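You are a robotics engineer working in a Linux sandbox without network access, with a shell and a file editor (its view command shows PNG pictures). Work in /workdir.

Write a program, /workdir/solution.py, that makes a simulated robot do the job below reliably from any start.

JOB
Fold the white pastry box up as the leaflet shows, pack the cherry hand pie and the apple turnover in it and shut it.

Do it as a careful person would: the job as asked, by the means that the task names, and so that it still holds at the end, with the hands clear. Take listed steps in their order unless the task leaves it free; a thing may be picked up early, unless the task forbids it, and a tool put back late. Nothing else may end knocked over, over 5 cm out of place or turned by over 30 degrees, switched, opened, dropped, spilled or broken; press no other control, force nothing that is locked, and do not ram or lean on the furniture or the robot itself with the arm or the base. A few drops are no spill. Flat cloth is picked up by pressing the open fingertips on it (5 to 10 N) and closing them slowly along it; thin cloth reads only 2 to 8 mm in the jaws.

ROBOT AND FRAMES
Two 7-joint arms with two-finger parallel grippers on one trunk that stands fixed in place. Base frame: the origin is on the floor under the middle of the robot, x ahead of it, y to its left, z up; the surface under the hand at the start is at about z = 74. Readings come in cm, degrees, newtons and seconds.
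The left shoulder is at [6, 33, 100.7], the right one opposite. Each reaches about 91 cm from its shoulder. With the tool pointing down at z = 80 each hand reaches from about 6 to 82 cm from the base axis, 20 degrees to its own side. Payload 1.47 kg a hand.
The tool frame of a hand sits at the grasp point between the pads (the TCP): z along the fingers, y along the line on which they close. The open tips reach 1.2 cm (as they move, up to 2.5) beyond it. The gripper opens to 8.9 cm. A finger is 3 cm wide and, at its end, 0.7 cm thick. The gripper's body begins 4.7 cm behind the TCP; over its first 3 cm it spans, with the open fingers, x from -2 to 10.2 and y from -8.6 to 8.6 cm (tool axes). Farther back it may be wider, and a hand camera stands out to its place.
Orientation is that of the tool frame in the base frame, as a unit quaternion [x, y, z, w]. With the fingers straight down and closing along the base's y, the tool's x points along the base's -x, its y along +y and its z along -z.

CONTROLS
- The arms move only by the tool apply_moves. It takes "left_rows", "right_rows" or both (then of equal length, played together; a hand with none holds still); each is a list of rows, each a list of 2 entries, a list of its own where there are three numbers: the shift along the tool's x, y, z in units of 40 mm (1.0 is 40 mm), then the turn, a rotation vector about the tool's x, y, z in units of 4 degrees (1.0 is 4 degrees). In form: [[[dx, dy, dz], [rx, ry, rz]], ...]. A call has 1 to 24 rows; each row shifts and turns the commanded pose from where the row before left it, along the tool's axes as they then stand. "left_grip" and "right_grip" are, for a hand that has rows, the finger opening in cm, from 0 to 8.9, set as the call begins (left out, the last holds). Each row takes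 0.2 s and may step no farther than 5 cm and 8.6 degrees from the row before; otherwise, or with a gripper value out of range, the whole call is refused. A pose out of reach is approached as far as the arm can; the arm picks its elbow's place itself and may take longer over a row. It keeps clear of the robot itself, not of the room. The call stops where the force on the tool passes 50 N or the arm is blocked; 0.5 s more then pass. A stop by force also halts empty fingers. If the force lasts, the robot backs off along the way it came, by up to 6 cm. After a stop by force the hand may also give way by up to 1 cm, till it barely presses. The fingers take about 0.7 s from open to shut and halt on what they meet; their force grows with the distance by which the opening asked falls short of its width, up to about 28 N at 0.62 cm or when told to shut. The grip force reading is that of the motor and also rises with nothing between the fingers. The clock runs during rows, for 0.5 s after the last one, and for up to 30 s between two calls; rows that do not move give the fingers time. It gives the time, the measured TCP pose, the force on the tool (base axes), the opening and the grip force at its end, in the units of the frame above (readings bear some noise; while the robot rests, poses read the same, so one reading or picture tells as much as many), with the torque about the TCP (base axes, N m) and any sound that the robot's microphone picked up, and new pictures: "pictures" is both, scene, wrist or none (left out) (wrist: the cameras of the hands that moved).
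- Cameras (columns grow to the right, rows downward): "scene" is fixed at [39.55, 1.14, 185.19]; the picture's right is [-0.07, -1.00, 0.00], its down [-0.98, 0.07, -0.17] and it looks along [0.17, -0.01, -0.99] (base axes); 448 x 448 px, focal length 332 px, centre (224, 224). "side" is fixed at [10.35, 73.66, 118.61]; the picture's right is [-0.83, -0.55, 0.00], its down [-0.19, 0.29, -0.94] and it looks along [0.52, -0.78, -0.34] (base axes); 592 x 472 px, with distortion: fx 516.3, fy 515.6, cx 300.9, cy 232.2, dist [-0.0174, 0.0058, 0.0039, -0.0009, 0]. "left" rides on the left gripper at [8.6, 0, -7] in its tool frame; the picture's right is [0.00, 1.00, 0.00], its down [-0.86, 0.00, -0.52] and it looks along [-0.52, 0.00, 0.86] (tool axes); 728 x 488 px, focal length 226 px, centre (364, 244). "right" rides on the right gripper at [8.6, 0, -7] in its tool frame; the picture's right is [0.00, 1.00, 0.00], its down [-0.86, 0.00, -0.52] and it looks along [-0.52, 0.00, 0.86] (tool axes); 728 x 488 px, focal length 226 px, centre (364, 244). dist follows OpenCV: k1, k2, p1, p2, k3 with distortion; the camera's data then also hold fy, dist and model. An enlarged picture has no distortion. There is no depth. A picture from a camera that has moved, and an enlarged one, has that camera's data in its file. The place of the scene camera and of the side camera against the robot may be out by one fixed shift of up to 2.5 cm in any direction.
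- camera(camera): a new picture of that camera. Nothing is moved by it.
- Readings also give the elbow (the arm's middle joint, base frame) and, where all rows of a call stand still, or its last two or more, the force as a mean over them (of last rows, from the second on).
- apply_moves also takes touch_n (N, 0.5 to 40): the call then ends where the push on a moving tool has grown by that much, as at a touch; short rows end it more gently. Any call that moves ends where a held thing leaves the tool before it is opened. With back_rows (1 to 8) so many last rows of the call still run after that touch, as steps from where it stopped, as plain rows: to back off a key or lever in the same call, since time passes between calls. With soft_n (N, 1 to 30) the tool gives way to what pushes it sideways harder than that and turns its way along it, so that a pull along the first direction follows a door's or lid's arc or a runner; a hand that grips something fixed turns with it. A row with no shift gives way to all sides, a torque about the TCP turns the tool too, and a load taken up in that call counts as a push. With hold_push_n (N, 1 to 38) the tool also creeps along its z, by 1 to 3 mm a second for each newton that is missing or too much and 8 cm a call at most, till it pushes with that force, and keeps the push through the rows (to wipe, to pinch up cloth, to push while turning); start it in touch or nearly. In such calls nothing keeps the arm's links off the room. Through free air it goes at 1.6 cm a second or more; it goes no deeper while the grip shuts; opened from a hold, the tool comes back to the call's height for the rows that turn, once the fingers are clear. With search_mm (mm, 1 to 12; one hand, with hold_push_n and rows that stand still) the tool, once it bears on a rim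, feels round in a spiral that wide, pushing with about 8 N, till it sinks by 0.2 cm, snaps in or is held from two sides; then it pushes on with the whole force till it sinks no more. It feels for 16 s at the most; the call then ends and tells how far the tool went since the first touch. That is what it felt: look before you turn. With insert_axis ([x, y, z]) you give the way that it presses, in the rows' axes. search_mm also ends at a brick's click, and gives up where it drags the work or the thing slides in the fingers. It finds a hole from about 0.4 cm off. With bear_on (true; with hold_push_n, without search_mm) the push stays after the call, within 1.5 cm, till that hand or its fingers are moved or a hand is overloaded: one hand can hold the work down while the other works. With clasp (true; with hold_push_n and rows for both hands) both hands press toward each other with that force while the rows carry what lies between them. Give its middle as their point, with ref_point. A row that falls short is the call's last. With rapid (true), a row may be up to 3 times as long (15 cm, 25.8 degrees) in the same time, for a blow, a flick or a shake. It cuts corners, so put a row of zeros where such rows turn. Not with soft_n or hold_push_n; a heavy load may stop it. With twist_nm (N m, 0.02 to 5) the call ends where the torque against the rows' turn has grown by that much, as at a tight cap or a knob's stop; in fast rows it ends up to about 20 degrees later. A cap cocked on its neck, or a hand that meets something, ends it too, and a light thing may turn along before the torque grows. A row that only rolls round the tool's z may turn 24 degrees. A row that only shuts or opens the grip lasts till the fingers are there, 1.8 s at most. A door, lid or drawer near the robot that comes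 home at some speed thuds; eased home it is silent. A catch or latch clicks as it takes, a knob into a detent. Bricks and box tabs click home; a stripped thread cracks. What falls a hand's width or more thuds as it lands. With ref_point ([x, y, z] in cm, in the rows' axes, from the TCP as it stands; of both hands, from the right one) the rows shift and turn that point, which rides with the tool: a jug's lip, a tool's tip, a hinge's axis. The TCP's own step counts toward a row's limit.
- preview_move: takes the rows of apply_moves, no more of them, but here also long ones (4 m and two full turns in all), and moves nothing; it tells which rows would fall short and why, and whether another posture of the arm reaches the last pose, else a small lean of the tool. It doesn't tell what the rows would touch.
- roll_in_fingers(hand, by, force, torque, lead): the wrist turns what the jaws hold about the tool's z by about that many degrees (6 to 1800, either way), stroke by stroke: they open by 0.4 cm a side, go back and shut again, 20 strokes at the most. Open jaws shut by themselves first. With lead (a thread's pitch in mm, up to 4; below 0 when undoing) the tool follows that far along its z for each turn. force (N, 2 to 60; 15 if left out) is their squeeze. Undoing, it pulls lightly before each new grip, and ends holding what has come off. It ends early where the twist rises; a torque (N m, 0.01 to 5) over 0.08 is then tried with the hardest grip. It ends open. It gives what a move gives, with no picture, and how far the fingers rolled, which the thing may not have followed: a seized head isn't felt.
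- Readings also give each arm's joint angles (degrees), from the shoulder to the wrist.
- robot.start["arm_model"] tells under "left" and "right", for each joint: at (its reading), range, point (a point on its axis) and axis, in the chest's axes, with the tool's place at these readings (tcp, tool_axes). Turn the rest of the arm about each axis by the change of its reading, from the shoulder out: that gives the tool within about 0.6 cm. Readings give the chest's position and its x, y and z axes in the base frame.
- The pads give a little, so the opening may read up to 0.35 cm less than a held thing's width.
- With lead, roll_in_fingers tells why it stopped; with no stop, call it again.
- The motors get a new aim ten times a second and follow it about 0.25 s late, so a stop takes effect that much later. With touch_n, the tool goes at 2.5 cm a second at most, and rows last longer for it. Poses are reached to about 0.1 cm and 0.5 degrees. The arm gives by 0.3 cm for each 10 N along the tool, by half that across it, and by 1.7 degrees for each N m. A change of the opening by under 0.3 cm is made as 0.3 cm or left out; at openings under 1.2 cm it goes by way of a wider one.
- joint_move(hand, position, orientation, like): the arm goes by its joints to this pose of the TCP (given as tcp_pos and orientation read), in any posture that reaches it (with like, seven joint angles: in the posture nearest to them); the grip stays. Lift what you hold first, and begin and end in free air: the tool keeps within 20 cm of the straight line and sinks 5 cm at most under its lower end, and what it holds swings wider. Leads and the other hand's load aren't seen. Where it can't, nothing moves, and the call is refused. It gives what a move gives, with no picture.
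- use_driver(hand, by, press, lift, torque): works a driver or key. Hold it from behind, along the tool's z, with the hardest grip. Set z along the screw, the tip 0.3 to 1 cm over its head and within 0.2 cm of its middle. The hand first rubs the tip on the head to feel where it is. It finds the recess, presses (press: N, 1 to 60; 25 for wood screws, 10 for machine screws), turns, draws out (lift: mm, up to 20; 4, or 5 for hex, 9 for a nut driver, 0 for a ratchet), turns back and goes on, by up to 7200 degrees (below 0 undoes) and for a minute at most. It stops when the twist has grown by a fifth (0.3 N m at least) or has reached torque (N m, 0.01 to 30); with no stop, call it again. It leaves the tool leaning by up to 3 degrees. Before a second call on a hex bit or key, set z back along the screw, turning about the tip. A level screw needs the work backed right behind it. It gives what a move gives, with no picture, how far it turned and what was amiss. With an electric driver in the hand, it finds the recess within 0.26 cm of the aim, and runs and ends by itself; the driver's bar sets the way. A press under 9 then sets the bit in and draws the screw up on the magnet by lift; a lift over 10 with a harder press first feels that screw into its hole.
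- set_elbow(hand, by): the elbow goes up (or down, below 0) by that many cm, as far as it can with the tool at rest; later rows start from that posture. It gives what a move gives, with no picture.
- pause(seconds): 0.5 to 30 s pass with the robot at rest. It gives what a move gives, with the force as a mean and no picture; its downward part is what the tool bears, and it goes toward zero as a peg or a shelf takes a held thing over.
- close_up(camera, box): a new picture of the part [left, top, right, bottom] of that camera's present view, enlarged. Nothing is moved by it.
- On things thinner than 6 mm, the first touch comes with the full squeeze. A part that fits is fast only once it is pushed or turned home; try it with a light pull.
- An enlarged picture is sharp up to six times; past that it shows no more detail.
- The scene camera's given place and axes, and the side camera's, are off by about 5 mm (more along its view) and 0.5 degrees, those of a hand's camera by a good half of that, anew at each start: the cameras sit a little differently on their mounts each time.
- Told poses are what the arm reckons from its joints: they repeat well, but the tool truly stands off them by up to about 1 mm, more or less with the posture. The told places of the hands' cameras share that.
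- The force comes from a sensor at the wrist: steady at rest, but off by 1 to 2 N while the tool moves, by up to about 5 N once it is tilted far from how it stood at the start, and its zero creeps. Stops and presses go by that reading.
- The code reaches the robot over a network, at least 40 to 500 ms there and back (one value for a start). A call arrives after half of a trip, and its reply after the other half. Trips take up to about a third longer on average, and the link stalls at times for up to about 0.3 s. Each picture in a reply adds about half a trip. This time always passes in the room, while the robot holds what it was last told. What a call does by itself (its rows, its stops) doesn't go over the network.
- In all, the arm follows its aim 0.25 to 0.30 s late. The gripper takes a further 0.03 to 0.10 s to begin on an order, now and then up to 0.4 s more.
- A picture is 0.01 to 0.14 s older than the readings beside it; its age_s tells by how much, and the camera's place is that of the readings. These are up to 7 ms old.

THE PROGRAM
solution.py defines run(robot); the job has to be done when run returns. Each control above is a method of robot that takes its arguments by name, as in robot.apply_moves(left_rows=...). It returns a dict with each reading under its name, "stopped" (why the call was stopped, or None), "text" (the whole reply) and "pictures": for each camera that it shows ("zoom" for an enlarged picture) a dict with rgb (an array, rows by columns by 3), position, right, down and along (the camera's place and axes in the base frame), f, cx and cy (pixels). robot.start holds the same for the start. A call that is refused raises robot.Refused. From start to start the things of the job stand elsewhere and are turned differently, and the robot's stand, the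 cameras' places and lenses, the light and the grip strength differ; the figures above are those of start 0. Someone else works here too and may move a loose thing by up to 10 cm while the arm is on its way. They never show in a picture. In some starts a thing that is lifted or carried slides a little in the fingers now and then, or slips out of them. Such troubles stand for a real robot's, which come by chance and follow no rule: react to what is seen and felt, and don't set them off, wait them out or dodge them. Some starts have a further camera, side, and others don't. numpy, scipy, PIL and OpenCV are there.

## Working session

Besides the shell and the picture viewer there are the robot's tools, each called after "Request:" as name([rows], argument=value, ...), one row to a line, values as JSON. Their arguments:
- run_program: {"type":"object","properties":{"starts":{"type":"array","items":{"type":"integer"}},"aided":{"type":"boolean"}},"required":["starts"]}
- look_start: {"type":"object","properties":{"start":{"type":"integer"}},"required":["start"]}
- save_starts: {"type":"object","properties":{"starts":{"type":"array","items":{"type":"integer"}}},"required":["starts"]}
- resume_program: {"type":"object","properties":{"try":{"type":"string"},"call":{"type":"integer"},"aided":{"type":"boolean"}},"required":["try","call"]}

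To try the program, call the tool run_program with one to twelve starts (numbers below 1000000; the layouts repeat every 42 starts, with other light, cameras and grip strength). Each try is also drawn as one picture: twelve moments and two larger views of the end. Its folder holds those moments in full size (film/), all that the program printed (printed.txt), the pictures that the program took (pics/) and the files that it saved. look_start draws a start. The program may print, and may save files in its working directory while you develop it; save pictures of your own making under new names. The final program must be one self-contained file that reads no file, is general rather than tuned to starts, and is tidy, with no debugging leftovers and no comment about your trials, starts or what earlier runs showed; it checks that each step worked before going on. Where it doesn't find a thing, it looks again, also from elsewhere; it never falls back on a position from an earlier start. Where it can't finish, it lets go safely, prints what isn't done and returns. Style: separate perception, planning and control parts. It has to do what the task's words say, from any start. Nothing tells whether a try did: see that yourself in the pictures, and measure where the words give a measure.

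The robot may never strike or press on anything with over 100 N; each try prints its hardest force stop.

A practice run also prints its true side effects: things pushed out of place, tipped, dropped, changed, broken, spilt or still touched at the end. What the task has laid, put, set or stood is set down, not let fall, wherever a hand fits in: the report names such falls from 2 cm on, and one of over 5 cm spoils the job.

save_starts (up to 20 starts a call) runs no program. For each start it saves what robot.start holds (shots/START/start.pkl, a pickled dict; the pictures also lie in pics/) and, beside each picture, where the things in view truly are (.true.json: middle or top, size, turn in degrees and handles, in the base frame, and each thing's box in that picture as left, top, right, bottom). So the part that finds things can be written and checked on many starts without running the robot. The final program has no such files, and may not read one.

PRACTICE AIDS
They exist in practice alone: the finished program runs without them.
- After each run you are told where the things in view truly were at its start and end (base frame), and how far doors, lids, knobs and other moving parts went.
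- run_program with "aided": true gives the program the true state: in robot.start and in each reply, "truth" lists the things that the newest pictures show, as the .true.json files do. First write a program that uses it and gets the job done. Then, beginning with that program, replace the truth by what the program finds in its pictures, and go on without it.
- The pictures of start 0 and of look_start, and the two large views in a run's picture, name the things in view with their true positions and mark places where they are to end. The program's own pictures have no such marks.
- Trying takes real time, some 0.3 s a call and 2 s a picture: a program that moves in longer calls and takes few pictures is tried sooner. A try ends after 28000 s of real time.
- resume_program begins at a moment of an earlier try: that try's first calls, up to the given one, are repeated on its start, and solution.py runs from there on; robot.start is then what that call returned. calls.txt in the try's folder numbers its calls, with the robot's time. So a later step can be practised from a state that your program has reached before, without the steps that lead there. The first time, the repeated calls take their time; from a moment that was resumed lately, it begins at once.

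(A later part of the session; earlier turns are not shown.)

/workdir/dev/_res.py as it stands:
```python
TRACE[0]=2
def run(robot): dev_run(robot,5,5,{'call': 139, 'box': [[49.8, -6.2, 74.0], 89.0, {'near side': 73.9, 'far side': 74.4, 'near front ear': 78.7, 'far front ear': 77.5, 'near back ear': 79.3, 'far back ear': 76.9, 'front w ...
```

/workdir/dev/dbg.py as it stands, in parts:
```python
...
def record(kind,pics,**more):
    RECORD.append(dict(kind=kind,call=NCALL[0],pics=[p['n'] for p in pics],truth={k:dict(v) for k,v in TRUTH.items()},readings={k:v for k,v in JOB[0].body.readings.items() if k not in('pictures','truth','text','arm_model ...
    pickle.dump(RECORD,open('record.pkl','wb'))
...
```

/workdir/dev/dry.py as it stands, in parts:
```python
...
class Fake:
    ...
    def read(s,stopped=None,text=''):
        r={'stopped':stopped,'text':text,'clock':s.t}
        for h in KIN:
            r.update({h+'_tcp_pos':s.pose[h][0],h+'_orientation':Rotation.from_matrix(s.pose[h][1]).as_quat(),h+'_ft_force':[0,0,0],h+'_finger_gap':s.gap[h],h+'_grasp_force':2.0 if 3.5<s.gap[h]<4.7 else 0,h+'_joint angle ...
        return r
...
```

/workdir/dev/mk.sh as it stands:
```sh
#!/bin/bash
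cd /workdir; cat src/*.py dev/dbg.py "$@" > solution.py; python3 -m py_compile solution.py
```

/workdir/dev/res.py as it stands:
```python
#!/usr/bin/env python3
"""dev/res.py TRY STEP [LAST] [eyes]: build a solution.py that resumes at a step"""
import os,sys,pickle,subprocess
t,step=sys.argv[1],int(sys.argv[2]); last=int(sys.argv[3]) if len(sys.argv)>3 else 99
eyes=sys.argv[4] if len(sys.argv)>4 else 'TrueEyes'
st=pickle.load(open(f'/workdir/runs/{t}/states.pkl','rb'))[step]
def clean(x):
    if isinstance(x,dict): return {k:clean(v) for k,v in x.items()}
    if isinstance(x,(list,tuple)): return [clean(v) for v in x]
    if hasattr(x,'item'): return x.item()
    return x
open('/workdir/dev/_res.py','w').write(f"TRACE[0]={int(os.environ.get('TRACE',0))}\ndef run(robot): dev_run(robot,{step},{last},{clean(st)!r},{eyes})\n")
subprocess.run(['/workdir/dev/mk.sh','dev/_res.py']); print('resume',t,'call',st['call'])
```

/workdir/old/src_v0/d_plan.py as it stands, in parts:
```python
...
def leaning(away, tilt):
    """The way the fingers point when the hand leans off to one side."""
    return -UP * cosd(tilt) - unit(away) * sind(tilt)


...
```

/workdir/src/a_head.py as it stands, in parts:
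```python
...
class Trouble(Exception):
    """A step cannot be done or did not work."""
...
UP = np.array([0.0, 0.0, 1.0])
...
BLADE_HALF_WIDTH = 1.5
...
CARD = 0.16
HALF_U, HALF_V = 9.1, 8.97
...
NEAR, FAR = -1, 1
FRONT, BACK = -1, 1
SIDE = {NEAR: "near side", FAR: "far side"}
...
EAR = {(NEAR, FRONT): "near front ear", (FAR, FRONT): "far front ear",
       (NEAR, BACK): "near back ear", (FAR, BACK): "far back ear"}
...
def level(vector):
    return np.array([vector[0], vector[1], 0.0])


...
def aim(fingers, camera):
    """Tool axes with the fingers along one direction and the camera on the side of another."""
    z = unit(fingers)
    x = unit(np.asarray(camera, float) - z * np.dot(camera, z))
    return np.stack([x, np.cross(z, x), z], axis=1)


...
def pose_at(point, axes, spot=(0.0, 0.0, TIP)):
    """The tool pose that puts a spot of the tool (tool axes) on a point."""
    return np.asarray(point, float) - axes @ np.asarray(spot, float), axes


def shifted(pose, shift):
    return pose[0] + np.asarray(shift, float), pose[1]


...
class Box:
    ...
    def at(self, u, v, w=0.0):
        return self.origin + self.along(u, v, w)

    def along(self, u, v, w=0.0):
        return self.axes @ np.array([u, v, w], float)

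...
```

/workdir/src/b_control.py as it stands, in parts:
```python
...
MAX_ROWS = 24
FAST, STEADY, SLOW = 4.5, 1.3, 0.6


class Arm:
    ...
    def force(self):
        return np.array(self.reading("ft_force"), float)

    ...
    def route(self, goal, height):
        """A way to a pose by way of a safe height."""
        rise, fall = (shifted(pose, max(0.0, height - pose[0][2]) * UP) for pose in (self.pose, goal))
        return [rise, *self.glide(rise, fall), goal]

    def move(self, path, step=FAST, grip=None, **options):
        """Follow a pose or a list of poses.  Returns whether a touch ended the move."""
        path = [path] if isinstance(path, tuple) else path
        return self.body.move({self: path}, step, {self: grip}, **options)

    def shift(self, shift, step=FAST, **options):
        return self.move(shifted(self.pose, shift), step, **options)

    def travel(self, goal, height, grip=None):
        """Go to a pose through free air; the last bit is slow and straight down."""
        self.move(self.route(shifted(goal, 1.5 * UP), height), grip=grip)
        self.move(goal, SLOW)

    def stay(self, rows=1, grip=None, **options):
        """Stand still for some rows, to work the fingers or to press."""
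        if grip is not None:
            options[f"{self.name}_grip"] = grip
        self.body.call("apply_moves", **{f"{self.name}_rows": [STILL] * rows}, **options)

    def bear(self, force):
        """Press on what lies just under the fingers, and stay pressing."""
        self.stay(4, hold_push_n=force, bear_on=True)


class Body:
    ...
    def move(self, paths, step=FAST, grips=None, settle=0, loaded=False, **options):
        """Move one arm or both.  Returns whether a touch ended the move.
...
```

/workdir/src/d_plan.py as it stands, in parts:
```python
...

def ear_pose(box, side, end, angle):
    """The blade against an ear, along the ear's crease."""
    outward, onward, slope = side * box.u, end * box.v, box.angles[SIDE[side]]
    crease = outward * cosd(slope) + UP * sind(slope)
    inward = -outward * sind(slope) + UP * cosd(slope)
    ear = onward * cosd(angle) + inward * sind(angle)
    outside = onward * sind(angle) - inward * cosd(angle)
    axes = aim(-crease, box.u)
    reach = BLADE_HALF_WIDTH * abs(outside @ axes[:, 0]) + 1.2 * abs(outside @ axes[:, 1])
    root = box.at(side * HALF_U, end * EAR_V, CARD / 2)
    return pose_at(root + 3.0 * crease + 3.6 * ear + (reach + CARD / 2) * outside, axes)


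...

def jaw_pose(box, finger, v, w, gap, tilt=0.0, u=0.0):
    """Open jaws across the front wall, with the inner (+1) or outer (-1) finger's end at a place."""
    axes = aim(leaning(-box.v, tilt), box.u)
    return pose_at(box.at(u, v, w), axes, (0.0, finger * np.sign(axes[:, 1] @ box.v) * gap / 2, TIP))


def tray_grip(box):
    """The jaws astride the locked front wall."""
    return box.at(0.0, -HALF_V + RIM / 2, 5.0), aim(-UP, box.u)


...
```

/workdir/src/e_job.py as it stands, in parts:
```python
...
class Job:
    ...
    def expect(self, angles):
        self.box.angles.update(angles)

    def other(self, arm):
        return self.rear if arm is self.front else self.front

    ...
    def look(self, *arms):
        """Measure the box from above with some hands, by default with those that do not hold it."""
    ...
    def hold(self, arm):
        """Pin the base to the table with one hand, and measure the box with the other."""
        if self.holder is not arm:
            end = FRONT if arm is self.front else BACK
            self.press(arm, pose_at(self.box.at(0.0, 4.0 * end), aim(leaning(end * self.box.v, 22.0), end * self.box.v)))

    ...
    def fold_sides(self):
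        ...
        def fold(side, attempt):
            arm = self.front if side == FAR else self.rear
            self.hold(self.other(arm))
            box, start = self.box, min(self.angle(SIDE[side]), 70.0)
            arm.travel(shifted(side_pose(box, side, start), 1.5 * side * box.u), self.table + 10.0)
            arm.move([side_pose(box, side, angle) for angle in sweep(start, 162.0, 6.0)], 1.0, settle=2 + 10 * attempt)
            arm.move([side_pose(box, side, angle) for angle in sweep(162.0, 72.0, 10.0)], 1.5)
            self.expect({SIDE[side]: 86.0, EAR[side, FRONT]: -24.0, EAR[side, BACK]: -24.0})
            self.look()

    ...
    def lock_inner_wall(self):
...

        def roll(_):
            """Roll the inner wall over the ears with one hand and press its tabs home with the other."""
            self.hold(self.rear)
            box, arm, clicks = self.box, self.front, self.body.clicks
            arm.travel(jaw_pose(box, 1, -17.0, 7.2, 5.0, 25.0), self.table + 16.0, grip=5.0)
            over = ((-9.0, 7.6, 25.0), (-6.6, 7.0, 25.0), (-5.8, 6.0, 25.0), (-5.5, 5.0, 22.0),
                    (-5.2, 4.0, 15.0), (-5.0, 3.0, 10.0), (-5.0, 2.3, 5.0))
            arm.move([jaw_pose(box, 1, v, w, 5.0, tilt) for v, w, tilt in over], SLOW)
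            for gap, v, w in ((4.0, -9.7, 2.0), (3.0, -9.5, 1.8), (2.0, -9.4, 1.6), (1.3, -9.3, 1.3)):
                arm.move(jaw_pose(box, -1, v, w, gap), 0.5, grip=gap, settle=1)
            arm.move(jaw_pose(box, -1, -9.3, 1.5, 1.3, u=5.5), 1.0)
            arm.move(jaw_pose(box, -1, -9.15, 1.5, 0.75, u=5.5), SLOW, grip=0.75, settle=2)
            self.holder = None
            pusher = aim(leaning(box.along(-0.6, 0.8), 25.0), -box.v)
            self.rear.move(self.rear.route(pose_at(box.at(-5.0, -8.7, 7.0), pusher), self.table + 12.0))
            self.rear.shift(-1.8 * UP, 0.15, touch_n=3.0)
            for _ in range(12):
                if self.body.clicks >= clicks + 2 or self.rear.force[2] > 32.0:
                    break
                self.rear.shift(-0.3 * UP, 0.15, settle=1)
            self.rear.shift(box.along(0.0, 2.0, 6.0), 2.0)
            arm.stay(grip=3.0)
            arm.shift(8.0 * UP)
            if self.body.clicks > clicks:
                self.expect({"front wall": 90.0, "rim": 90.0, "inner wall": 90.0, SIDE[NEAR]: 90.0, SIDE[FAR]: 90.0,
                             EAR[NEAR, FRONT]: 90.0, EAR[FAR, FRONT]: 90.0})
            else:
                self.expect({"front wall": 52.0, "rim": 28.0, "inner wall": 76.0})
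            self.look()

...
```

```bash
cd /workdir && head -48 runs/036_start4/printed.txt | cut -c1-220; ls runs/036_start4/pics | head -80 | tr '\n' ' '
```

```text
== 5 locking the inner wall @139
   140 F tip [  0.  -19.2  10.4] f [-0.1 -0.1  0.2] gap 4.49/0.0 n=7 | (49.9,-6.2,89) NS=74 FS=74 NFE=79 FFE=78 NBE=79 FBE=77 FW=41 
   141 F tip [ -0.  -15.3   6.5] f [ 0.  -0.3  0.3] gap 4.49/0.1 n=4 | (49.9,-6.2,89)  
   142 F tip [ -0.  -15.3   6.5] f [ 1.  -0.3  0.2] gap 0.20/24.0 n=1 | (49.9,-6.2,89) FW=45 
   143 F tip [  0.  -12.6   5.7] f [ 0.8 -2.4  2.8] gap 0.20/23.9 n=24 | (49.9,-6.3,88) FW=28 WT=12 IW=80 
   144 F tip [  0.  -13.7   7.1] f [ 0.4 -4.3  4. ] gap 0.20/23.7 n=6 | (49.9,-6.3,89) FW=42 WT=2 IW=42 
   145 F tip [  0.  -13.7   7.1] f [ 0.  -0.2  0. ] gap 4.01/0.1 n=1 | (49.9,-6.3,89)  
   146 F tip [  0.  -13.7  11.4] f [ 0.1 -0.4 -0.1] gap 4.01/0.1 n=3 | (49.9,-6.3,89)  
   147 F tip [ -1.6 -14.1  22.6] f [ 0.  -0.3 -0.1] gap 0.00/22.9 n=3 | (49.9,-6.3,89)  
[148] 352s (49.9,-6.3,89) NS=74 FS=74 NFE=79 FFE=78 NBE=79 FBE=77 FW=42 IW=41
   149 F tip [  0.  -19.3   7.6] f [ 0.  -0.4  0.1] gap 5.00/0.0 n=5 | (49.9,-6.3,89)  
   150 F tip [  0.  -19.4   6.2] f [ 0.  -0.1  0. ] gap 5.00/0.0 n=3 | (49.9,-6.3,88)  
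   151 F tip [ 0.  -7.1  5.1] f [-7.3  4.1 20.9] gap 5.41/9.8 n=24 | (49.9,-6.3,88) NS=78 FS=78 NFE=107 FFE=106 FW=94 WT=7 IW=68 
   152 F tip [ 0.2 -7.4  2.6] f [ 0.9 -0.2  5.9] gap 5.37/3.2 n=5 | (49.9,-6.3,88) NFE=95 FFE=94 FW=84 IW=81 
   153 F tip [ 0.1 -7.7  2.1] f [ 3.2 -1.5  7.9] gap 4.49/4.8 n=3 | (49.9,-6.3,88) NFE=98 FFE=98 FW=89 
   154 F tip [ 0.1 -7.8  2. ] f [ 3.4 -0.4 11.2] gap 4.35/11.3 n=2 | (49.9,-6.3,88) WT=4 IW=84 
   155 F tip [ 0.1 -8.3  1.7] f [ 3.8  0.6 12.2] gap 4.05/13.5 n=3 | (49.9,-6.4,88) NFE=92 FFE=92 FW=86 IW=96 
   156 F tip [ 0.  -8.5  1.6] f [ 2.6  0.4 18.8] gap 4.01/12.5 n=3 | (49.9,-6.4,88) NFE=90 FFE=89 IW=99 
   157 F tip [ 4.3 -8.5  0.8] f [-14.3   0.4  12.2] gap 4.05/14.6 n=6 | (51.6,-6.9,97) NS=88 FS=88 FW=89 IW=133 
   158 F tip [ 5.5 -8.7  1.2] f [-12.1   4.3   5.7] gap 3.77/14.2 n=5 | (52.1,-7.1,99)  
   159 R tip [-4.4 -5.4  8. ] f [ 0.7 -0.5 -0.8] gap 0.00/23.1 n=24 | (54.4,-7.3,88) IW=143 
   160 R tip [-6.1 -8.3  5.3] f [ 0.5 -0.4 -0.3] gap 0.00/22.5 n=8 | (54.4,-7.3,88)  
   161 R tip [-6.  -8.3  3.4] f [ 0.5 -0.3 -0.3] gap 0.00/22.7 n=12 | (54.4,-7.3,88)  
   162 R tip [-6.  -8.3  3.1] f [ 0.7 -0.2 -0.7] gap 0.00/22.8 n=3 | (54.4,-7.3,88)  
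   163 R tip [-6.  -8.3  2.8] f [ 0.7 -0.2 -0.5] gap 0.00/22.6 n=3 | (54.4,-7.3,88)  
   164 R tip [-6.  -8.3  2.5] f [ 0.5 -0.5 -0.2] gap 0.00/22.2 n=3 | (54.4,-7.3,88)  
   165 R tip [-6.1 -8.3  2.2] f [ 0.6 -0.1 -0.3] gap 0.00/22.7 n=3 | (54.4,-7.3,88)  
   166 R tip [-6.1 -8.3  1.9] f [ 0.7 -0.1 -0.3] gap 0.00/22.5 n=3 | (54.4,-7.2,88)  
   167 R tip [-6.1 -8.3  1.5] f [ 0.5 -0.6 -0.2] gap 0.00/23.1 n=3 | (54.4,-7.2,88)  
   168 R tip [-6.1 -8.2  1.2] f [ 0.6 -0.5 -0.6] gap 0.00/22.6 n=3 | (54.4,-7.2,88)  
   169 R tip [-6.1 -8.3  1. ] f [ 0.4 -0.4 -0.6] gap 0.00/23.0 n=3 | (54.4,-7.2,88)  
   170 R tip [-6.2 -8.3  0.7] f [ 0.5  0.  -0.6] gap 0.00/22.5 n=3 | (54.4,-7.2,88)  
   171 R tip [-6.2 -8.3  0.5] f [-0.2  1.   3.2] gap 0.00/22.5 n=3 | (54.4,-7.2,88)  
   172 R tip [-6.2 -8.3  0.5] f [-1.8  3.8  9. ] gap 0.00/22.8 n=3 | (54.4,-7.2,88)  
   173 R tip [-6.2 -8.3  0.5] f [-3.3  5.9 14.6] gap 0.00/23.1 n=3 | (54.4,-7.2,88)  
   174 R tip [-6.2 -6.2  5.7] f [ 1.  -0.3 -0.4] gap 0.00/22.8 n=4 | (54.4,-7.2,88)  
   175 F tip [ 6.2 -9.2  1.2] f [0.5 0.9 4.7] gap 3.43/1.7 n=1 | (54.4,-7.2,88) IW=132 
   176 F tip [ 6.1 -9.3  9.1] f [ 0.  -0.3  0. ] gap 3.16/0.1 n=2 | (54.7,-5.0,90) NS=83 FS=84 NFE=82 FFE=83 FW=50 IW=87 stopped in row 2 (right hand): the held thing left the tool;
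   177 F tip [ 6.1 -9.1  9.3] f [-0.   0.1  0. ] gap 2.96/0.0 n=1 | (54.7,-5.0,90)  
   178 R tip [-1.6 20.  22.6] f [ 0.5 -0.6  0.2] gap 0.00/22.9 n=15 F tip [ -1.5 -14.   22.6] f [0.  0.  0.1] gap 0.00/22.9 n=15 | (54.7,-5.0,90)  
[180] 432s (54.7,-5.0,90) NS=83 NFE=82 FFE=83 WT=2 IW=87
   181 R tip [0.1 4.  2.5] f [ 0.8 -0.6 -0.6] gap 0.00/23.1 n=15 | (54.7,-5.0,90)  
   182 R tip [-0.   4.1  1. ] f [ 0.6 -0.6 -0.1] gap 0.00/23.0 n=3 | (54.7,-5.0,90)  
   183 R tip [0.2 3.5 0.6] f [-3.8  5.7 18.1] gap 0.00/22.5 n=4 | (55.0,-5.3,90)  
   184 F tip [ -1.6 -14.1  22.6] f [ 0.2 -0.5 -0.2] gap 0.00/23.3 n=2 | (55.0,-5.4,90)  
[185] 444s (55.0,-5.4,90) FS=84
   186 F tip [ -0.1 -19.1   7.6] f [-0.1 -0.3 -0.2] gap 4.96/0.0 n=6 | (55.1,-5.5,90)  
   187 F tip [  0.  -19.3   6.1] f [-0.1 -0.   0.2] gap 4.96/0.1 n=3 | (55.1,-5.5,90)  
175_right.json 175_right.png 176_scene.json 176_scene.png 177_scene.json 177_scene.png 178_scene.json 178_scene.png 179_scene.json 179_scene.png 180_scene.json 180_scene.png 181_scene.json 181_scene.png 182_scene.json 182_scene.png 183_scene.json 183_scene.png 184_right.json 184_right.png 185_scene.json 185_scene.png 186_scene.json 186_scene.png 187_scene.json 187_scene.png 188_scene.json 188_scene.png 189_scene.json 189_scene.png 190_scene.json 190_scene.png 191_scene.json 191_scene.png 192_scene.json 192_scene.png 193_scene.json 193_scene.png 194_scene.json 194_scene.png 195_scene.json 195_scene.png 196_scene.json 196_scene.png 197_scene.json 197_scene.png 198_scene.json 198_scene.png 199_scene.json 199_scene.png 200_scene.json 200_scene.png 201_scene.json 201_scene.png 202_scene.json 202_scene.png 203_scene.json 203_scene.png 204_scene.json 204_scene.png 205_scene.json 205_scene.png 206_scene.json 206_scene.png 207_scene.json 207_scene.png 208_scene.json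 208_scene.png 209_scene.json 209_scene.png 210_scene.json 210_scene.png 211_scene.json 211_scene.png 212_scene.json 212_scene.png 213_scene.json 213_scene.png 214_scene.json 214_scene.png 
```

```bash
cd /workdir && python3 - <<'EOF'
import pickle
for t in ('035_start4','035_start18'):
    R=pickle.load(open(f'runs/{t}/record.pkl','rb'))
    for r in R:
        if r['kind']!='measure' or r['call']>150: continue
        T=r['truth']; print(r['call'],round(r['readings']['clock']),' '.join(f"{k}={T[k]['now']:.1f}{'' if k in r['fresh'] else '?'}" for k in ('left side','right side','left front ear','right front ear','left back ear','right back ear') if k in T and 'now' in T[k]))
EOF
ls pics | head -50; ls runs/035_start4/pics | head -30 | tr '\n' ' '
```

```text
24 52 left side=0.0? right side=0.0? left front ear=-0.0 right front ear=-0.0 left back ear=0.0 right back ear=0.0
31 66 left side=0.0? right side=0.0? left front ear=0.0 right front ear=0.0 left back ear=0.0 right back ear=0.0
34 70 left side=0.0? right side=0.0? left front ear=0.0 right front ear=0.0 left back ear=0.0 right back ear=0.0
41 83 left side=0.0? right side=0.0? left front ear=0.0 right front ear=0.0 left back ear=0.0 right back ear=0.0
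46 93 left side=0.0 right side=-0.0 left front ear=0.0 right front ear=0.1 left back ear=0.0? right back ear=0.0
55 118 left side=1.3? right side=10.1? left front ear=-0.2 right front ear=0.6 left back ear=0.5 right back ear=0.0
60 128 left side=0.8 right side=17.7 left front ear=0.2 right front ear=0.6 left back ear=0.5 right back ear=0.0
67 148 left side=0.8 right side=83.4 left front ear=0.2 right front ear=-21.3 left back ear=0.5 right back ear=-21.3
73 163 left side=0.8 right side=83.3 left front ear=0.2 right front ear=-21.3 left back ear=0.5 right back ear=-21.3
80 182 left side=82.3 right side=83.3 left front ear=-25.1 right front ear=-21.3 left back ear=-25.1 right back ear=-21.3
86 198 left side=82.3 right side=83.3 left front ear=-25.1 right front ear=-21.3 left back ear=79.5 right back ear=-21.3
92 216 left side=82.3 right side=81.1 left front ear=-25.0 right front ear=-21.2 left back ear=79.5 right back ear=77.2
98 230 left side=82.3 right side=81.1 left front ear=-25.1 right front ear=-21.2 left back ear=79.5 right back ear=77.1
104 246 left side=74.0 right side=81.1 left front ear=78.7 right front ear=-21.2 left back ear=79.5 right back ear=77.1
110 262 left side=74.0 right side=74.4 left front ear=78.7 right front ear=77.5 left back ear=79.5 right back ear=77.1
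116 275 left side=74.0 right side=74.4 left front ear=78.7 right front ear=77.5 left back ear=79.5 right back ear=77.1
128 302 left side=73.9 right side=74.4? left front ear=77.7 right front ear=76.5 left back ear=79.3 right back ear=76.9
133 313 left side=73.9 right side=74.4 left front ear=77.7 right front ear=76.5 left back ear=79.3 right back ear=76.9
139 330 left side=73.9 right side=74.4 left front ear=78.7 right front ear=77.5 left back ear=79.3 right back ear=76.9
148 351 left side=73.9 right side=74.4 left front ear=78.7 right front ear=77.5 left back ear=79.3 right back ear=76.9
24 39 left side=0.0? right side=-0.0? left front ear=0.0 right front ear=0.0 left back ear=0.0 right back ear=0.0
31 51 left side=0.0? right side=0.0 left front ear=0.0 right front ear=0.0 left back ear=0.0? right back ear=0.0
34 53 left side=0.0? right side=0.0? left front ear=0.0 right front ear=0.0 left back ear=0.0 right back ear=0.0
41 63 left side=0.0? right side=0.0 left front ear=0.0 right front ear=0.0 left back ear=0.0? right back ear=0.0
46 71 left side=-0.0 right side=0.0 left front ear=0.1 right front ear=0.0 left back ear=0.0 right back ear=0.0?
55 92 left side=9.1? right side=1.3? left front ear=0.8 right front ear=-0.1 left back ear=0.0 right back ear=1.3
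60 100 left side=16.8 right side=0.8 left front ear=0.8 right front ear=0.1 left back ear=0.0 right back ear=1.3
67 117 left side=81.9 right side=0.8 left front ear=-20.6 right front ear=0.1 left back ear=-20.5 right back ear=1.3
73 129 left side=81.8 right side=0.8 left front ear=-20.6 right front ear=0.1 left back ear=-20.5 right back ear=1.2
80 146 left side=81.7 right side=82.8 left front ear=-20.6 right front ear=-27.2 left back ear=-20.5 right back ear=-27.2
86 160 left side=81.7 right side=82.8 left front ear=-20.6 right front ear=-27.1 left back ear=-20.5 right back ear=77.6
92 174 left side=80.8 right side=82.8 left front ear=-20.5 right front ear=-27.0 left back ear=77.9 right back ear=77.5
98 186 left side=80.8 right side=82.8 left front ear=-20.5 right front ear=-27.0 left back ear=77.9 right back ear=77.5
104 200 left side=80.8 right side=73.9 left front ear=-20.5 right front ear=75.7 left back ear=77.9 right back ear=77.5
110 214 left side=72.6 right side=73.9 left front ear=75.3 right front ear=75.7 left back ear=77.9 right back ear=77.5
116 224 left side=72.6 right side=73.9 left front ear=75.2 right front ear=75.7 left back ear=77.8 right back ear=77.5
128 248 left side=72.6? right side=73.8 left front ear=74.3 right front ear=74.8 left back ear=77.7 right back ear=77.4
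133 257 left side=72.6 right side=73.8 left front ear=74.3 right front ear=74.8 left back ear=77.7 right back ear=77.4
139 272 left side=72.5 right side=73.5 left front ear=75.3 right front ear=75.7 left back ear=77.7 right back ear=77.4
148 290 left side=72.6 right side=73.5 left front ear=75.2 right front ear=75.7 left back ear=77.7 right back ear=77.3
blank_scene.png
leaf_scene.png
leaf_side.png
m.png
m0.png
m1.png
mosaic0.png
mosaic10.png
rect0.png
000_left.json 000_left.png 000_right.json 000_right.png 000_scene.json 000_scene.png 000_side.json 000_side.png 004_left.json 004_left.png 005_right.json 005_right.png 006_scene.json 006_scene.png 019_left.json 019_left.png 020_right.json 020_right.png 023_left.json 023_left.png 024_right.json 024_right.png 026_left.json 026_left.png 027_right.json 027_right.png 030_left.json 030_left.png 031_right.json 031_right.png 
```

View /workdir/pics/leaf_side.png

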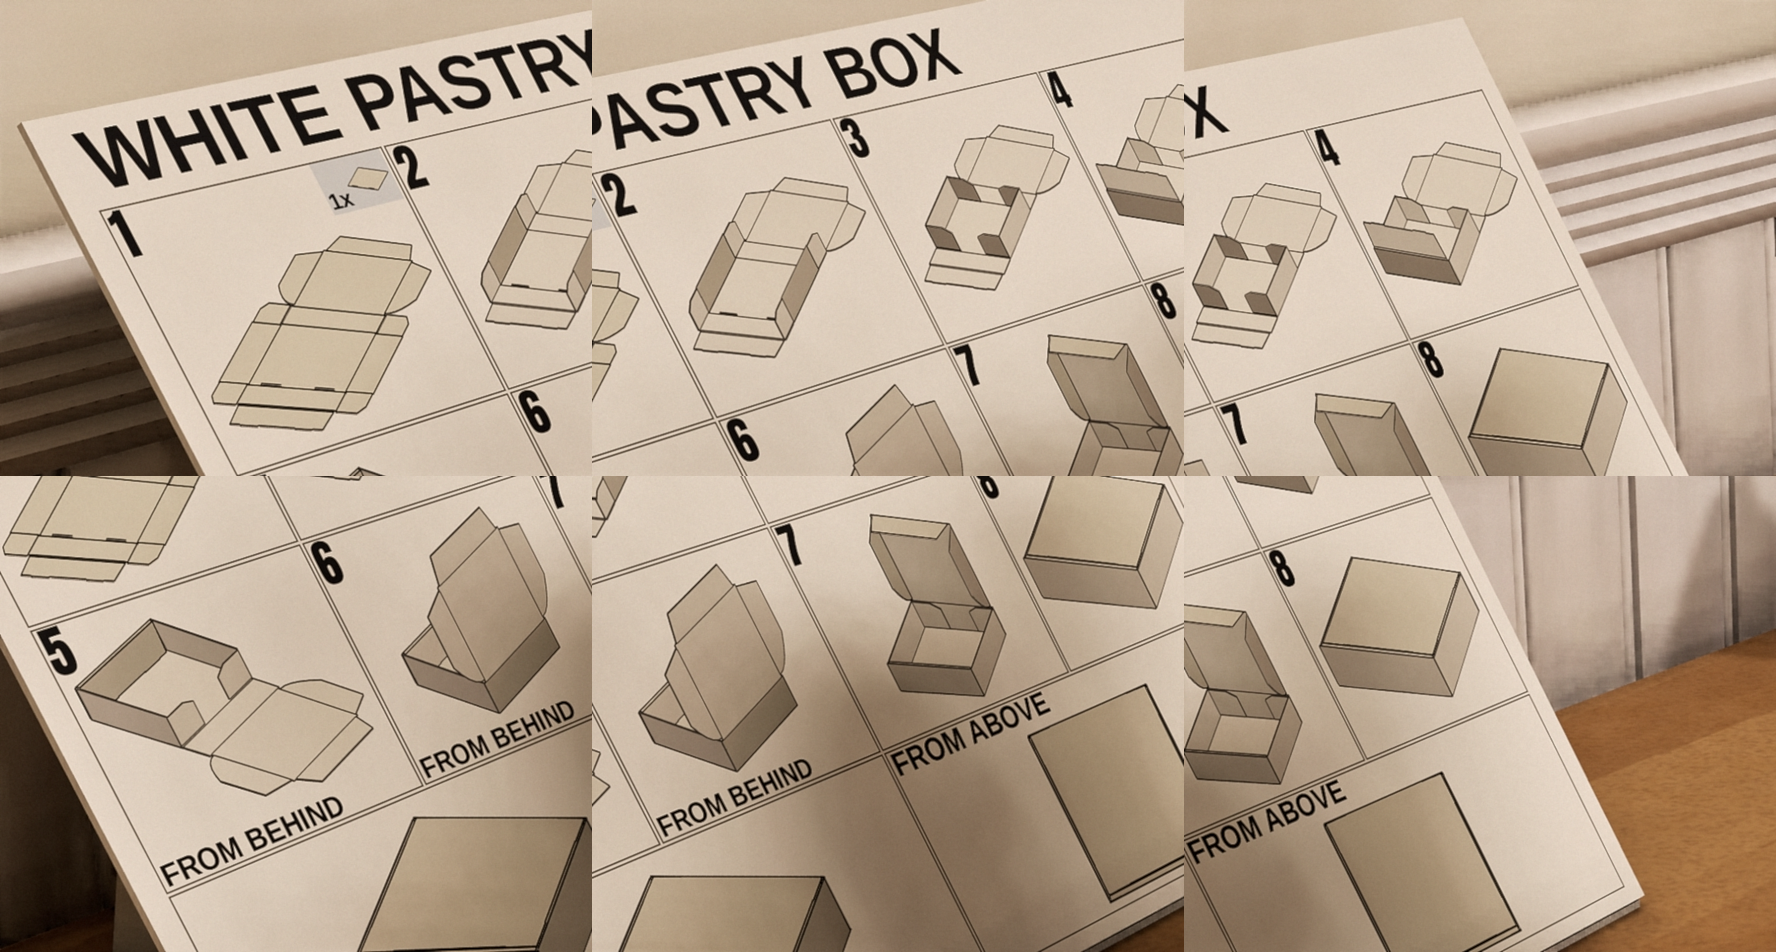

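View /workdir/pics/leaf_scene.png

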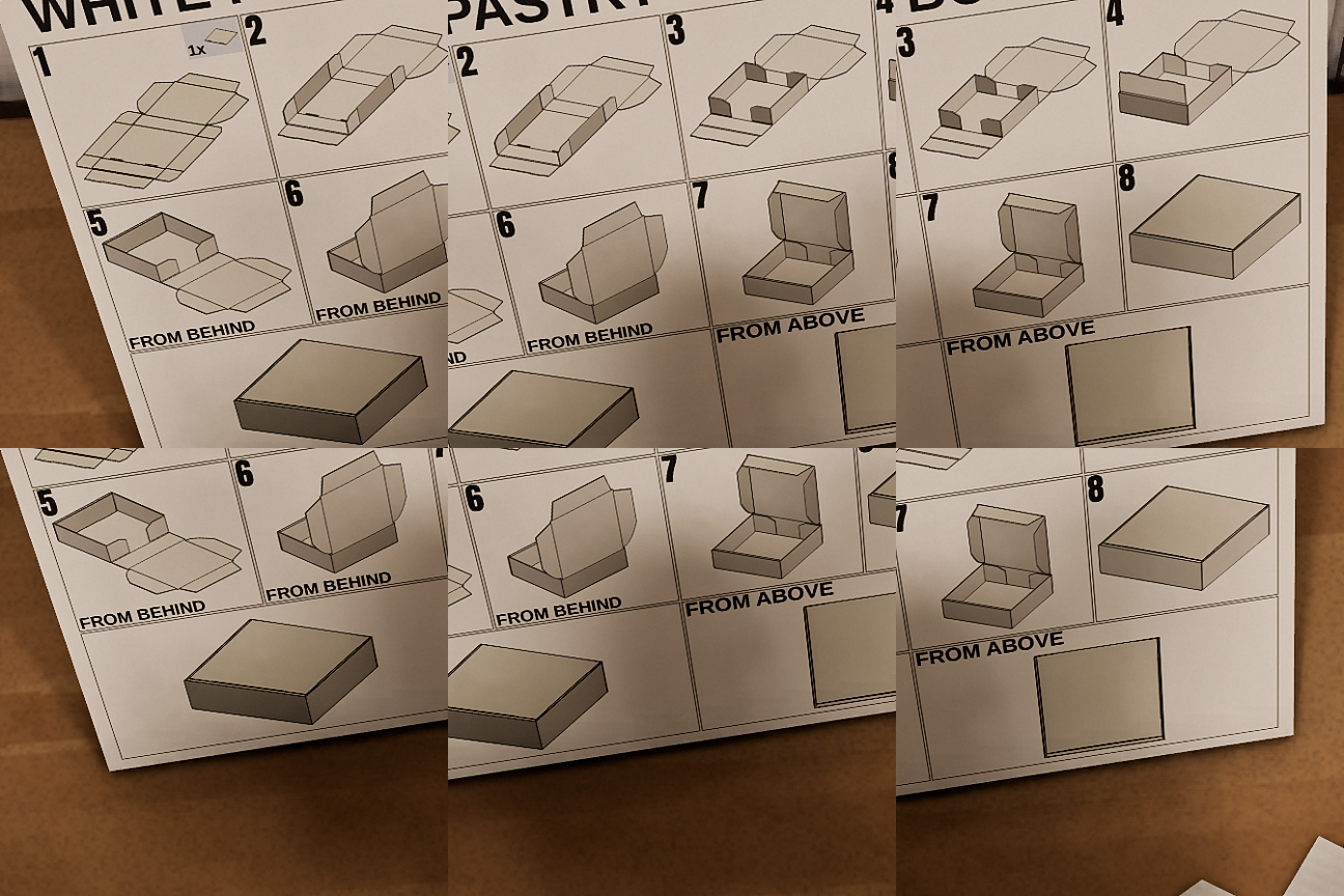

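```bash
cd /workdir && sed -i 's/sweep(start, 162.0, 6.0)\], 1.0, settle=2 + 10 \* attempt)/sweep(start, 176.0, 6.0)], 1.0, settle=8 + 15 * attempt)/; s/for angle in sweep(162.0, 72.0, 10.0)\]/for angle in sweep(176.0, 76.0, 10.0)]/' src/e_job.py && grep -n "176" src/e_job.py && TRACE=2 dev/res.py 035_start4 2 3
```

```text
212:            arm.move([side_pose(box, side, angle) for angle in sweep(start, 176.0, 6.0)], 1.0, settle=8 + 15 * attempt)
213:            arm.move([side_pose(box, side, angle) for angle in sweep(176.0, 76.0, 10.0)], 1.5)
resume 035_start4 call 41
```

Request:
resume_program(try="035_start4", call=41, aided=true)

```text
start 4: the program ran to its end; ended at 286 s after 73 calls; force stops 0; side effects: pie box is still touched; picture: runs/037_start4/film.png
truly, at the start (base frame, cm): white pastry box middle [57.3, 5.6, 74.1], turned 1.0 degrees; cherry hand pie middle [65.4, 49.8, 75.0], turned 150.0 degrees; white pastry box inside top [57.3, 5.7, 74.2], turned 1.0 degrees; apple turnover middle [78.4, -24.9, 75.0], turned -129.0 degrees
truly, at the end (base frame, cm): white pastry box middle [49.3, -5.8, 74.1], turned -2.0 degrees; cherry hand pie middle [65.4, 49.8, 75.0], turned 150.0 degrees; white pastry box inside top [49.3, -5.7, 74.2], turned -2.0 degrees; apple turnover middle [78.4, -24.9, 75.0], turned -129.0 degrees; white pastry box back wall middle [49.7, 5.8, 74.1], turned to 1.1 degrees (shut 90.0, open 0.0); white pastry box right back ear middle [56.3, 3.1, 77.2], turned to 80.8 degrees (shut 90.0, open 0.0); white pastry box left back ear middle [42.9, 3.6, 77.2], turned to 80.3 degrees (shut 90.0, open 0.0); white pastry box left side middle [39.8, -5.5, 76.8], turned to 80.6 degrees (shut 90.0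, open 0.0); white pastry box right side middle [58.8, -6.2, 76.8], turned to 81.1 degrees (shut 90.0, open 0.0); white pastry box left front ear middle [42.3, -14.7, 77.2], turned to 82.5 degrees (shut 90.0, open 0.0); white pastry box right front ear middle [55.6, -15.2, 77.2], turned to 82.0 degrees (shut 90.0, open 0.0); white pastry box front wall middle [48.9, -17.5, 74.1], turned to 0.2 degrees (shut 90.0, open 0.0); white pastry box lid middle [50.1, 17.1, 74.2], turned to -1.3 degrees (shut 90.0, open 0.0); white pastry box wall top middle [48.8, -20.4, 74.1], turned to -0.0 degrees (shut 90.0, open 0.0); white pastry box left lid wing middle [39.3, 17.9, 74.2], turned to 0.1 degrees (shut 90.0, open 0.0); white pastry box right lid wing middle [61.0, 17.1, 74.2], turned to 1.3 degrees (shut 90.0, open 0.0)
truly, parts that move: white pastry box left lid wing turns from 90 (shut) to 0 (open) degrees: 0 at the start, 0 to 0.1 on the way, 0.1 at the end; white pastry box left back ear turns from 90 (shut) to 0 (open) degrees: 0 at the start, -71.5 to 145 on the way, 80.3 at the end; white pastry box lid turns from 90 (shut) to 0 (open) degrees: 0 at the start, -2 to 6.5 on the way, -1.3 at the end; white pastry box lid flap turns from 90 (shut) to 0 (open) degrees: 0 at the start, 0 to 0 on the way, 0 at the end; white pastry box back wall turns from 90 (shut) to 0 (open) degrees: -0 at the start, -0 to 18.6 on the way, 1.1 at the end; white pastry box right lid wing turns from 90 (shut) to 0 (open) degrees: 0 at the start, 0 to 1.3 on the way, 1.3 at the end; white pastry box left side turns from 90 (shut) to 0 (open) degrees: 0 at the start, 0 to 161.2 on the way, 80.6 at the end; white pastry box inner wall turns from 90 (shut) to 0 (open) degrees: -0 at the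 start, -0 to 0.1 on the way, 0.1 at the end
0/22.7 n=24 | (48.9,-5.2,88) NS=84 NBE=145 
   84 R tip [-5.7  6.5  3. ] f [ 0.3  0.  -0.2] gap 0.00/22.8 n=1 | (48.9,-5.2,88)  
   85 R tip [-6.5 11.7  3.1] f [ 0.  -0.8  0. ] gap 0.00/22.4 n=9 | (48.9,-5.2,88) NBE=80 
   86 R tip [-1.6 20.1 22.4] f [ 0.  -0.2 -0.3] gap 0.00/22.5 n=6 | (48.9,-5.2,88)  
[87] 211s (48.9,-5.2,88) NS=83
   88 R tip [13.1  8.3  4.8] f [ 0.  -0.6  0.1] gap 0.00/23.0 n=7 | (48.9,-5.2,88)  
   89 R tip [12.9  8.2  3.2] f [ 0.  -0.4  0. ] gap 0.00/22.8 n=3 | (48.9,-5.2,88)  
   90 R tip [5.6 6.5 2.9] f [-0.3 -0.  -0.1] gap 0.00/22.7 n=24 | (48.8,-5.2,88) FS=85 FBE=146 
   91 R tip [5.6 6.4 3. ] f [-0.2 -0.3 -0.3] gap 0.00/22.8 n=2 | (48.8,-5.2,88)  
   92 R tip [ 6.4 11.8  3. ] f [-0.1 -0.4 -0.2] gap 0.00/22.7 n=9 | (48.8,-5.2,88) FBE=81 
   93 R tip [-1.6 20.  22.5] f [-0.2 -0.6 -0.2] gap 0.00/22.7 n=7 | (48.8,-5.2,88)  
[94] 232s (48.8,-5.2,88) FS=85
   95 F tip [ -1.9 -14.   21.5] f [0.4 0.2 0. ] gap 0.00/22.0 n=16 | (48.8,-5.2,88)  
   96 R tip [0.1 3.9 2.6] f [ 0.1 -0.8 -0.8] gap 0.00/22.5 n=18 | (48.8,-5.2,88)  
   97 R tip [-0.   4.   1.1] f [ 0.3 -0.3 -0.3] gap 0.00/22.8 n=3 | (48.8,-5.2,88)  
   98 R tip [0.3 3.5 0.6] f [-4.9  5.9 19.4] gap 0.00/22.7 n=4 | (49.1,-5.5,88)  
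   99 F tip [ -1.5 -13.9  22.5] f [ 0.2 -0.1  0.1] gap 0.00/22.5 n=1 | (49.2,-5.6,88)  
[100] 248s (49.2,-5.6,88) 
   101 F tip [-13.4  -8.5   4.1] f [-0.4 -0.6  0. ] gap 0.00/22.6 n=7 | (49.2,-5.6,88)  
   102 F tip [-13.4  -8.4   2.6] f [-0.1 -0.3  0.4] gap 0.00/22.3 n=3 | (49.2,-5.6,88)  
   103 F tip [-6.  -6.5  3.5] f [ 0.4 -0.3  0.3] gap 0.00/22.2 n=24 | (49.2,-5.7,88) NFE=148 
   104 F tip [-6.  -6.5  3.5] f [ 0.3 -0.5  0.3] gap 0.00/22.5 n=1 | (49.2,-5.7,88)  
   105 F tip [ -6.9 -11.7   3.3] f [-0.1 -0.1 -0.1] gap 0.00/23.1 n=9 | (49.3,-5.7,88) NFE=83 
   106 F tip [ -1.7 -13.9  22.6] f [ 0.1 -0.2  0.1] gap 0.00/22.7 n=6 | (49.3,-5.7,88)  
[107] 266s (49.3,-5.7,88) NS=81 NFE=82
   108 F tip [13.4 -8.6  4.1] f [ 0.  -0.2  0.7] gap 0.00/22.4 n=7 | (49.3,-5.8,88)  
   109 F tip [13.2 -8.3  2.7] f [ 0.  -0.4  0.4] gap 0.00/22.7 n=3 | (49.3,-5.8,88)  
   110 F tip [ 5.9 -6.5  3.4] f [ 0.1 -0.5  0.2] gap 0.00/22.4 n=24 | (49.3,-5.8,88) FFE=148 
   111 F tip [ 5.9 -6.6  3.4] f [ 0.2 -0.5  0.1] gap 0.00/23.1 n=2 | (49.3,-5.8,88)  
   112 F tip [  6.8 -11.7   3.3] f [0.1 0.  0.1] gap 0.00/22.7 n=9 | (49.3,-5.8,88) FFE=82 
   113 F tip [ -1.6 -13.9  22.6] f [ 0.3 -0.1  0.3] gap 0.00/22.9 n=6 | (49.3,-5.8,88)  
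[114] 285s (49.3,-5.8,88) FS=81 FFE=82
DONE
```

```bash
cd /workdir && head -48 runs/037_start4/printed.txt | cut -c1-170
```

```text
== 2 folding the sides up @41
   42 F tip [12.9 -4.   2.6] f [-0.1 -0.1  0.2] gap 0.00/22.5 n=15 | (47.8,-5.3,90)  
   43 F tip [13.  -3.9  1.1] f [-0.1 -0.  -0.1] gap 0.00/23.0 n=3 | (47.8,-5.3,90)  
   44 F tip [13.1 -3.9  0.1] f [-7.  -2.4 17.1] gap 0.00/22.1 n=4 | (47.9,-5.3,90)  
   45 R tip [-1.5 20.  22.6] f [-0.4 -0.4  0.2] gap 0.00/22.7 n=1 | (47.9,-5.3,90)  
[46] 93s (47.9,-5.3,90) 
   47 R tip [-17.    4.   -0.7] f [-0.2 -0.2 -0.3] gap 0.00/22.7 n=11 | (47.9,-5.3,90)  
   48 R tip [-16.8   4.   -2.2] f [-0.5 -0.4  0.3] gap 0.00/22.4 n=3 | (47.9,-5.3,90)  
   49 R tip [-8.9  4.1 14.1] f [-1.8 -0.5 -0.3] gap 0.00/22.1 n=24 | (50.3,-5.2,90) NS=7 FS=41 BW=14 LID=6 
   50 R tip [-5.2  4.1 17.2] f [-1.6  0.2 -0.8] gap 0.00/22.2 n=8 | (51.6,-5.1,90) FS=48 BW=19 
   51 R tip [-15.2   3.9  -2.2] f [-0.4 -0.3  0. ] gap 0.00/22.7 n=17 | (48.2,-5.1,89) NS=1 FS=10 BW=3 LID=-1 
   52 R tip [-17.2   3.9  -2.3] f [-0.3 -0.3  0.1] gap 0.00/22.9 n=1 | (48.2,-5.1,89)  
   53 R tip [-1.7 20.1 22.5] f [-0.3 -0.7  0.2] gap 0.00/22.5 n=16 F tip [ -1.8 -13.9  21.7] f [0.2 0.1 0. ] gap 0.00/22.9 n=16 | (47.9,-5.0,89)  
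[55] 120s (47.9,-5.0,89) 
   56 R tip [-0.1  3.9  2.7] f [ 0.4 -0.4 -0.3] gap 0.00/22.5 n=15 | (47.9,-5.0,89) FS=17 
   57 R tip [-0.   4.   1.1] f [ 0.  -0.7 -0.6] gap 0.00/22.3 n=3 | (47.9,-5.0,89)  
   58 R tip [0.3 3.6 0.6] f [-4.5  6.3 18.6] gap 0.00/22.2 n=4 | (48.2,-5.3,89)  
   59 F tip [ -1.6 -14.1  22.6] f [ 0.1 -0.4 -0.4] gap 0.00/22.9 n=1 | (48.3,-5.3,89)  
[60] 131s (48.3,-5.3,89) 
   61 F tip [17.4 -3.9  1.8] f [-0.1 -0.3 -0.1] gap 0.00/22.8 n=8 | (48.3,-5.4,89)  
   62 F tip [17.3 -4.   0.2] f [ 0.1 -0.3 -0.1] gap 0.00/22.9 n=3 | (48.3,-5.4,89)  
   63 F tip [ 7.5 -4.   2.7] f [ 2.7 -0.8  4.3] gap 0.00/21.3 n=24 | (48.3,-5.5,89) FS=141 FFE=-5 FBE=-5 
   64 F tip [ 6.9 -4.   1.2] f [ 0.2 -1.7 13.1] gap 0.00/22.2 n=13 | (48.3,-5.5,89) FS=164 FFE=-76 FBE=-80 
   65 F tip [11.8 -4.1  3.1] f [ 0.1 -0.3 -0.2] gap 0.00/22.6 n=11 | (48.4,-5.5,89) FS=92 FFE=-40 FBE=-42 
   66 F tip [ -1.5 -14.   22.5] f [ 0.2 -0.4 -0.1] gap 0.00/22.8 n=9 | (48.4,-5.5,88)  
[67] 154s (48.4,-5.5,88) FS=92 FFE=-40 FBE=-42
   68 R tip [-1.9 20.1 21.5] f [ 0.1 -0.5  0.2] gap 0.00/22.5 n=19 | (48.4,-5.5,88)  
   69 F tip [-0.1 -4.   2.6] f [ 0.1 -0.2 -0.1] gap 0.00/22.6 n=15 | (48.4,-5.5,88)  
   70 F tip [-0.  -4.   1.2] f [ 0.2 -0.2  0.1] gap 0.00/22.8 n=3 | (48.4,-5.5,88)  
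   71 F tip [ 0.2 -3.6  0.7] f [-5.5 -6.5 19.3] gap 0.00/21.8 n=4 | (48.6,-5.3,88)  
   72 R tip [-1.6 20.  22.6] f [-0.2 -0.6 -0.3] gap 0.00/23.0 n=1 | (48.6,-5.3,88)  
[73] 170s (48.6,-5.3,88) 
   74 R tip [-16.9   3.9  -0.4] f [-0.3 -0.5 -0.3] gap 0.00/22.4 n=8 | (48.6,-5.3,88)  
   75 R tip [-16.8   3.9  -1.8] f [-0.4 -0.2 -0.2] gap 0.00/22.7 n=3 | (48.6,-5.3,88)  
   76 R tip [-8.   4.   2.7] f [-1.5 -0.2  2. ] gap 0.00/21.3 n=24 | (48.9,-5.2,88) NS=127 
   77 R tip [-6.6  4.   0.9] f [-8.1  6.9 22.1] gap 0.00/21.7 n=16 | (48.9,-5.2,88) NS=161 NFE=-71 NBE=-72 
   78 R tip [-11.5   4.    2.5] f [ 0.  -0.2 -0.3] gap 0.00/22.4 n=11 | (48.9,-5.2,88) NS=90 NFE=-37 NBE=-38 
   79 R tip [-1.6 20.1 22.5] f [ 0.4 -0.5  0. ] gap 0.00/22.8 n=9 | (48.9,-5.2,88)  
[80] 193s (48.9,-5.2,88) NS=90 NFE=-37 NBE=-38
== 3 turning the ears in @80
   81 R tip [-13.3   8.5   4.6] f [-0.3 -0.5 -0.1] gap 0.00/22.7 n=7 | (48.9,-5.2,88)  
   82 R tip [-13.    8.5   3.1] f [ 0.1 -0.4  0.1] gap 0.00/22.6 n=3 | (48.9,-5.2,88)  
   83 R tip [-5.6  6.4  3. ] f [0.5 0.  0.3] gap 0.00/22.7 n=24 | (48.9,-5.2,88) NS=84 NBE=145 
   84 R tip [-5.7  6.5  3. ] f [ 0.3  0.  -0.2] gap 0.00/22.8 n=1 | (48.9,-5.2,88)  
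   85 R tip [-6.5 11.7  3.1] f [ 0.  -0.8  0. ] gap 0.00/22.4 n=9 | (48.9,-5.2,88) NBE=80 
   86 R tip [-1.6 20.1 22.4] f [ 0.  -0.2 -0.3] gap 0.00/22.5 n=6 | (48.9,-5.2,88)  
[87] 211s (48.9,-5.2,88) NS=83
   88 R tip [13.1  8.3  4.8] f [ 0.  -0.6  0.1] gap 0.00/23.0 n=7 | (48.9,-5.2,88)  
```

```bash
cd /workdir && python3 - <<'EOF'
p='src/e_job.py'; s=open(p).read()
s=s.replace("176.0","172.0")
s=s.replace("self.expect({SIDE[side]: 86.0, EAR[side, FRONT]: -24.0, EAR[side, BACK]: -24.0})","self.expect({SIDE[side]: 88.0, EAR[side, FRONT]: -34.0, EAR[side, BACK]: -34.0})")
old=s[s.index('        def roll(_):'):s.index('            if self.body.clicks > clicks:')]
new='''        def square(side):
            """Push a side upright, so that its ear does not stand in the inner wall's way."""
            self.front.travel(upright_pose(self.box, side, 2.5), self.table + 14.0)
            self.front.move(upright_pose(self.box, side, -0.25), SLOW, settle=8)
            self.front.move(upright_pose(self.box, side, 1.5), STEADY)

        def roll(_):
            """Roll the inner wall over the ears with one hand and press its tabs home with the other."""
            self.hold(self.rear)
            for side in (NEAR, FAR):
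                square(side)
            self.look()
            box, arm, clicks = self.box, self.front, self.body.clicks
            arm.travel(jaw_pose(box, 1, -17.0, 7.2, 5.0, 25.0), self.table + 16.0, grip=5.0)
            over = ((-9.0, 7.6, 25.0), (-6.6, 7.0, 25.0), (-5.8, 6.0, 25.0), (-5.5, 5.0, 22.0),
                    (-5.2, 4.0, 15.0), (-5.0, 3.0, 10.0), (-5.0, 2.3, 5.0))
            if arm.move([jaw_pose(box, 1, v, w, 5.0, tilt) for v, w, tilt in over], SLOW, touch_n=16.0):
                raise Trouble("the inner wall catches on the ears")
            for gap, v, w in ((4.0, -9.7, 2.0), (3.0, -9.5, 1.8), (2.0, -9.4, 1.6), (1.3, -9.3, 1.5), (0.75, -9.15, 1.5)):
                arm.move(jaw_pose(box, -1, v, w, gap), 0.5, grip=gap, settle=2)
            self.holder = None
            pusher = rim_press_pose(box)
            self.rear.move(self.rear.route(shifted(pusher, box.along(-3.0, 10.0, 5.0)), self.table + 14.0)
                           + [shifted(pusher, 2.0 * UP), pusher])
            self.rear.shift(-1.8 * UP, 0.15, touch_n=3.0)
            for _ in range(12):
                if self.body.clicks >= clicks + 2 or self.rear.force[2] > 32.0:
                    break
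                self.rear.shift(-0.3 * UP, 0.15, settle=1)
            self.rear.move([shifted(pusher, UP), shifted(pusher, box.along(-3.0, 10.0, 5.0))], 2.0)
            arm.stay(2, grip=3.0)
            arm.shift(8.0 * UP)
'''
s=s.replace(old,new)
open(p,'w').write(s)
p='src/d_plan.py'; s=open(p).read()
s=s.replace('''def ear_pose(box''','''def upright_pose(box, side, distance):
    """The blade at a distance from where a side wall stands when it is upright."""
    return pose_at(box.at(side * (HALF_U + CARD / 2 + BLADE_HALF_WIDTH + distance), -4.0, 3.0), aim(-UP, box.u))


def ear_pose(box''')
s=s.replace("def jaw_pose(box, finger, v, w, gap, tilt=0.0, u=0.0):","def jaw_pose(box, finger, v, w, gap, tilt=0.0):")
s=s.replace("pose_at(box.at(u, v, w), axes, (0.0, finger","pose_at(box.at(5.0, v, w), axes, (0.0, finger")
s=s.replace('''def tray_grip(box):''','''def rim_press_pose(box):
    """The blade just over the rim of the front wall, clear of the hand that holds that wall."""
    return pose_at(box.at(-5.0, -8.7, 7.0), aim(leaning(box.along(-0.7, 0.7), 28.0), -box.v))


def tray_grip(box):''')
open(p,'w').write(s)
p='src/b_control.py'; s=open(p).read()
s=s.replace('''        """Press on what lies just under the fingers, and stay pressing."""
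        self.stay(4, hold_push_n=force, bear_on=True)
''','''        """Press on what lies just under the fingers and stay pressing, with the sideways push eased off."""
        self.stay(4, hold_push_n=force)
        self.shift(SIDEWAYS_GIVE * level(self.force), settle=2, hold_push_n=force, bear_on=True)
''').replace("FAST, STEADY, SLOW = 4.5, 1.3, 0.6\n","FAST, STEADY, SLOW = 4.5, 1.3, 0.6\nSIDEWAYS_GIVE = 0.03\n")
open(p,'w').write(s)
EOF
TRACE=2 dev/res.py 035_start4 2 5
```

```text
resume 035_start4 call 41
```

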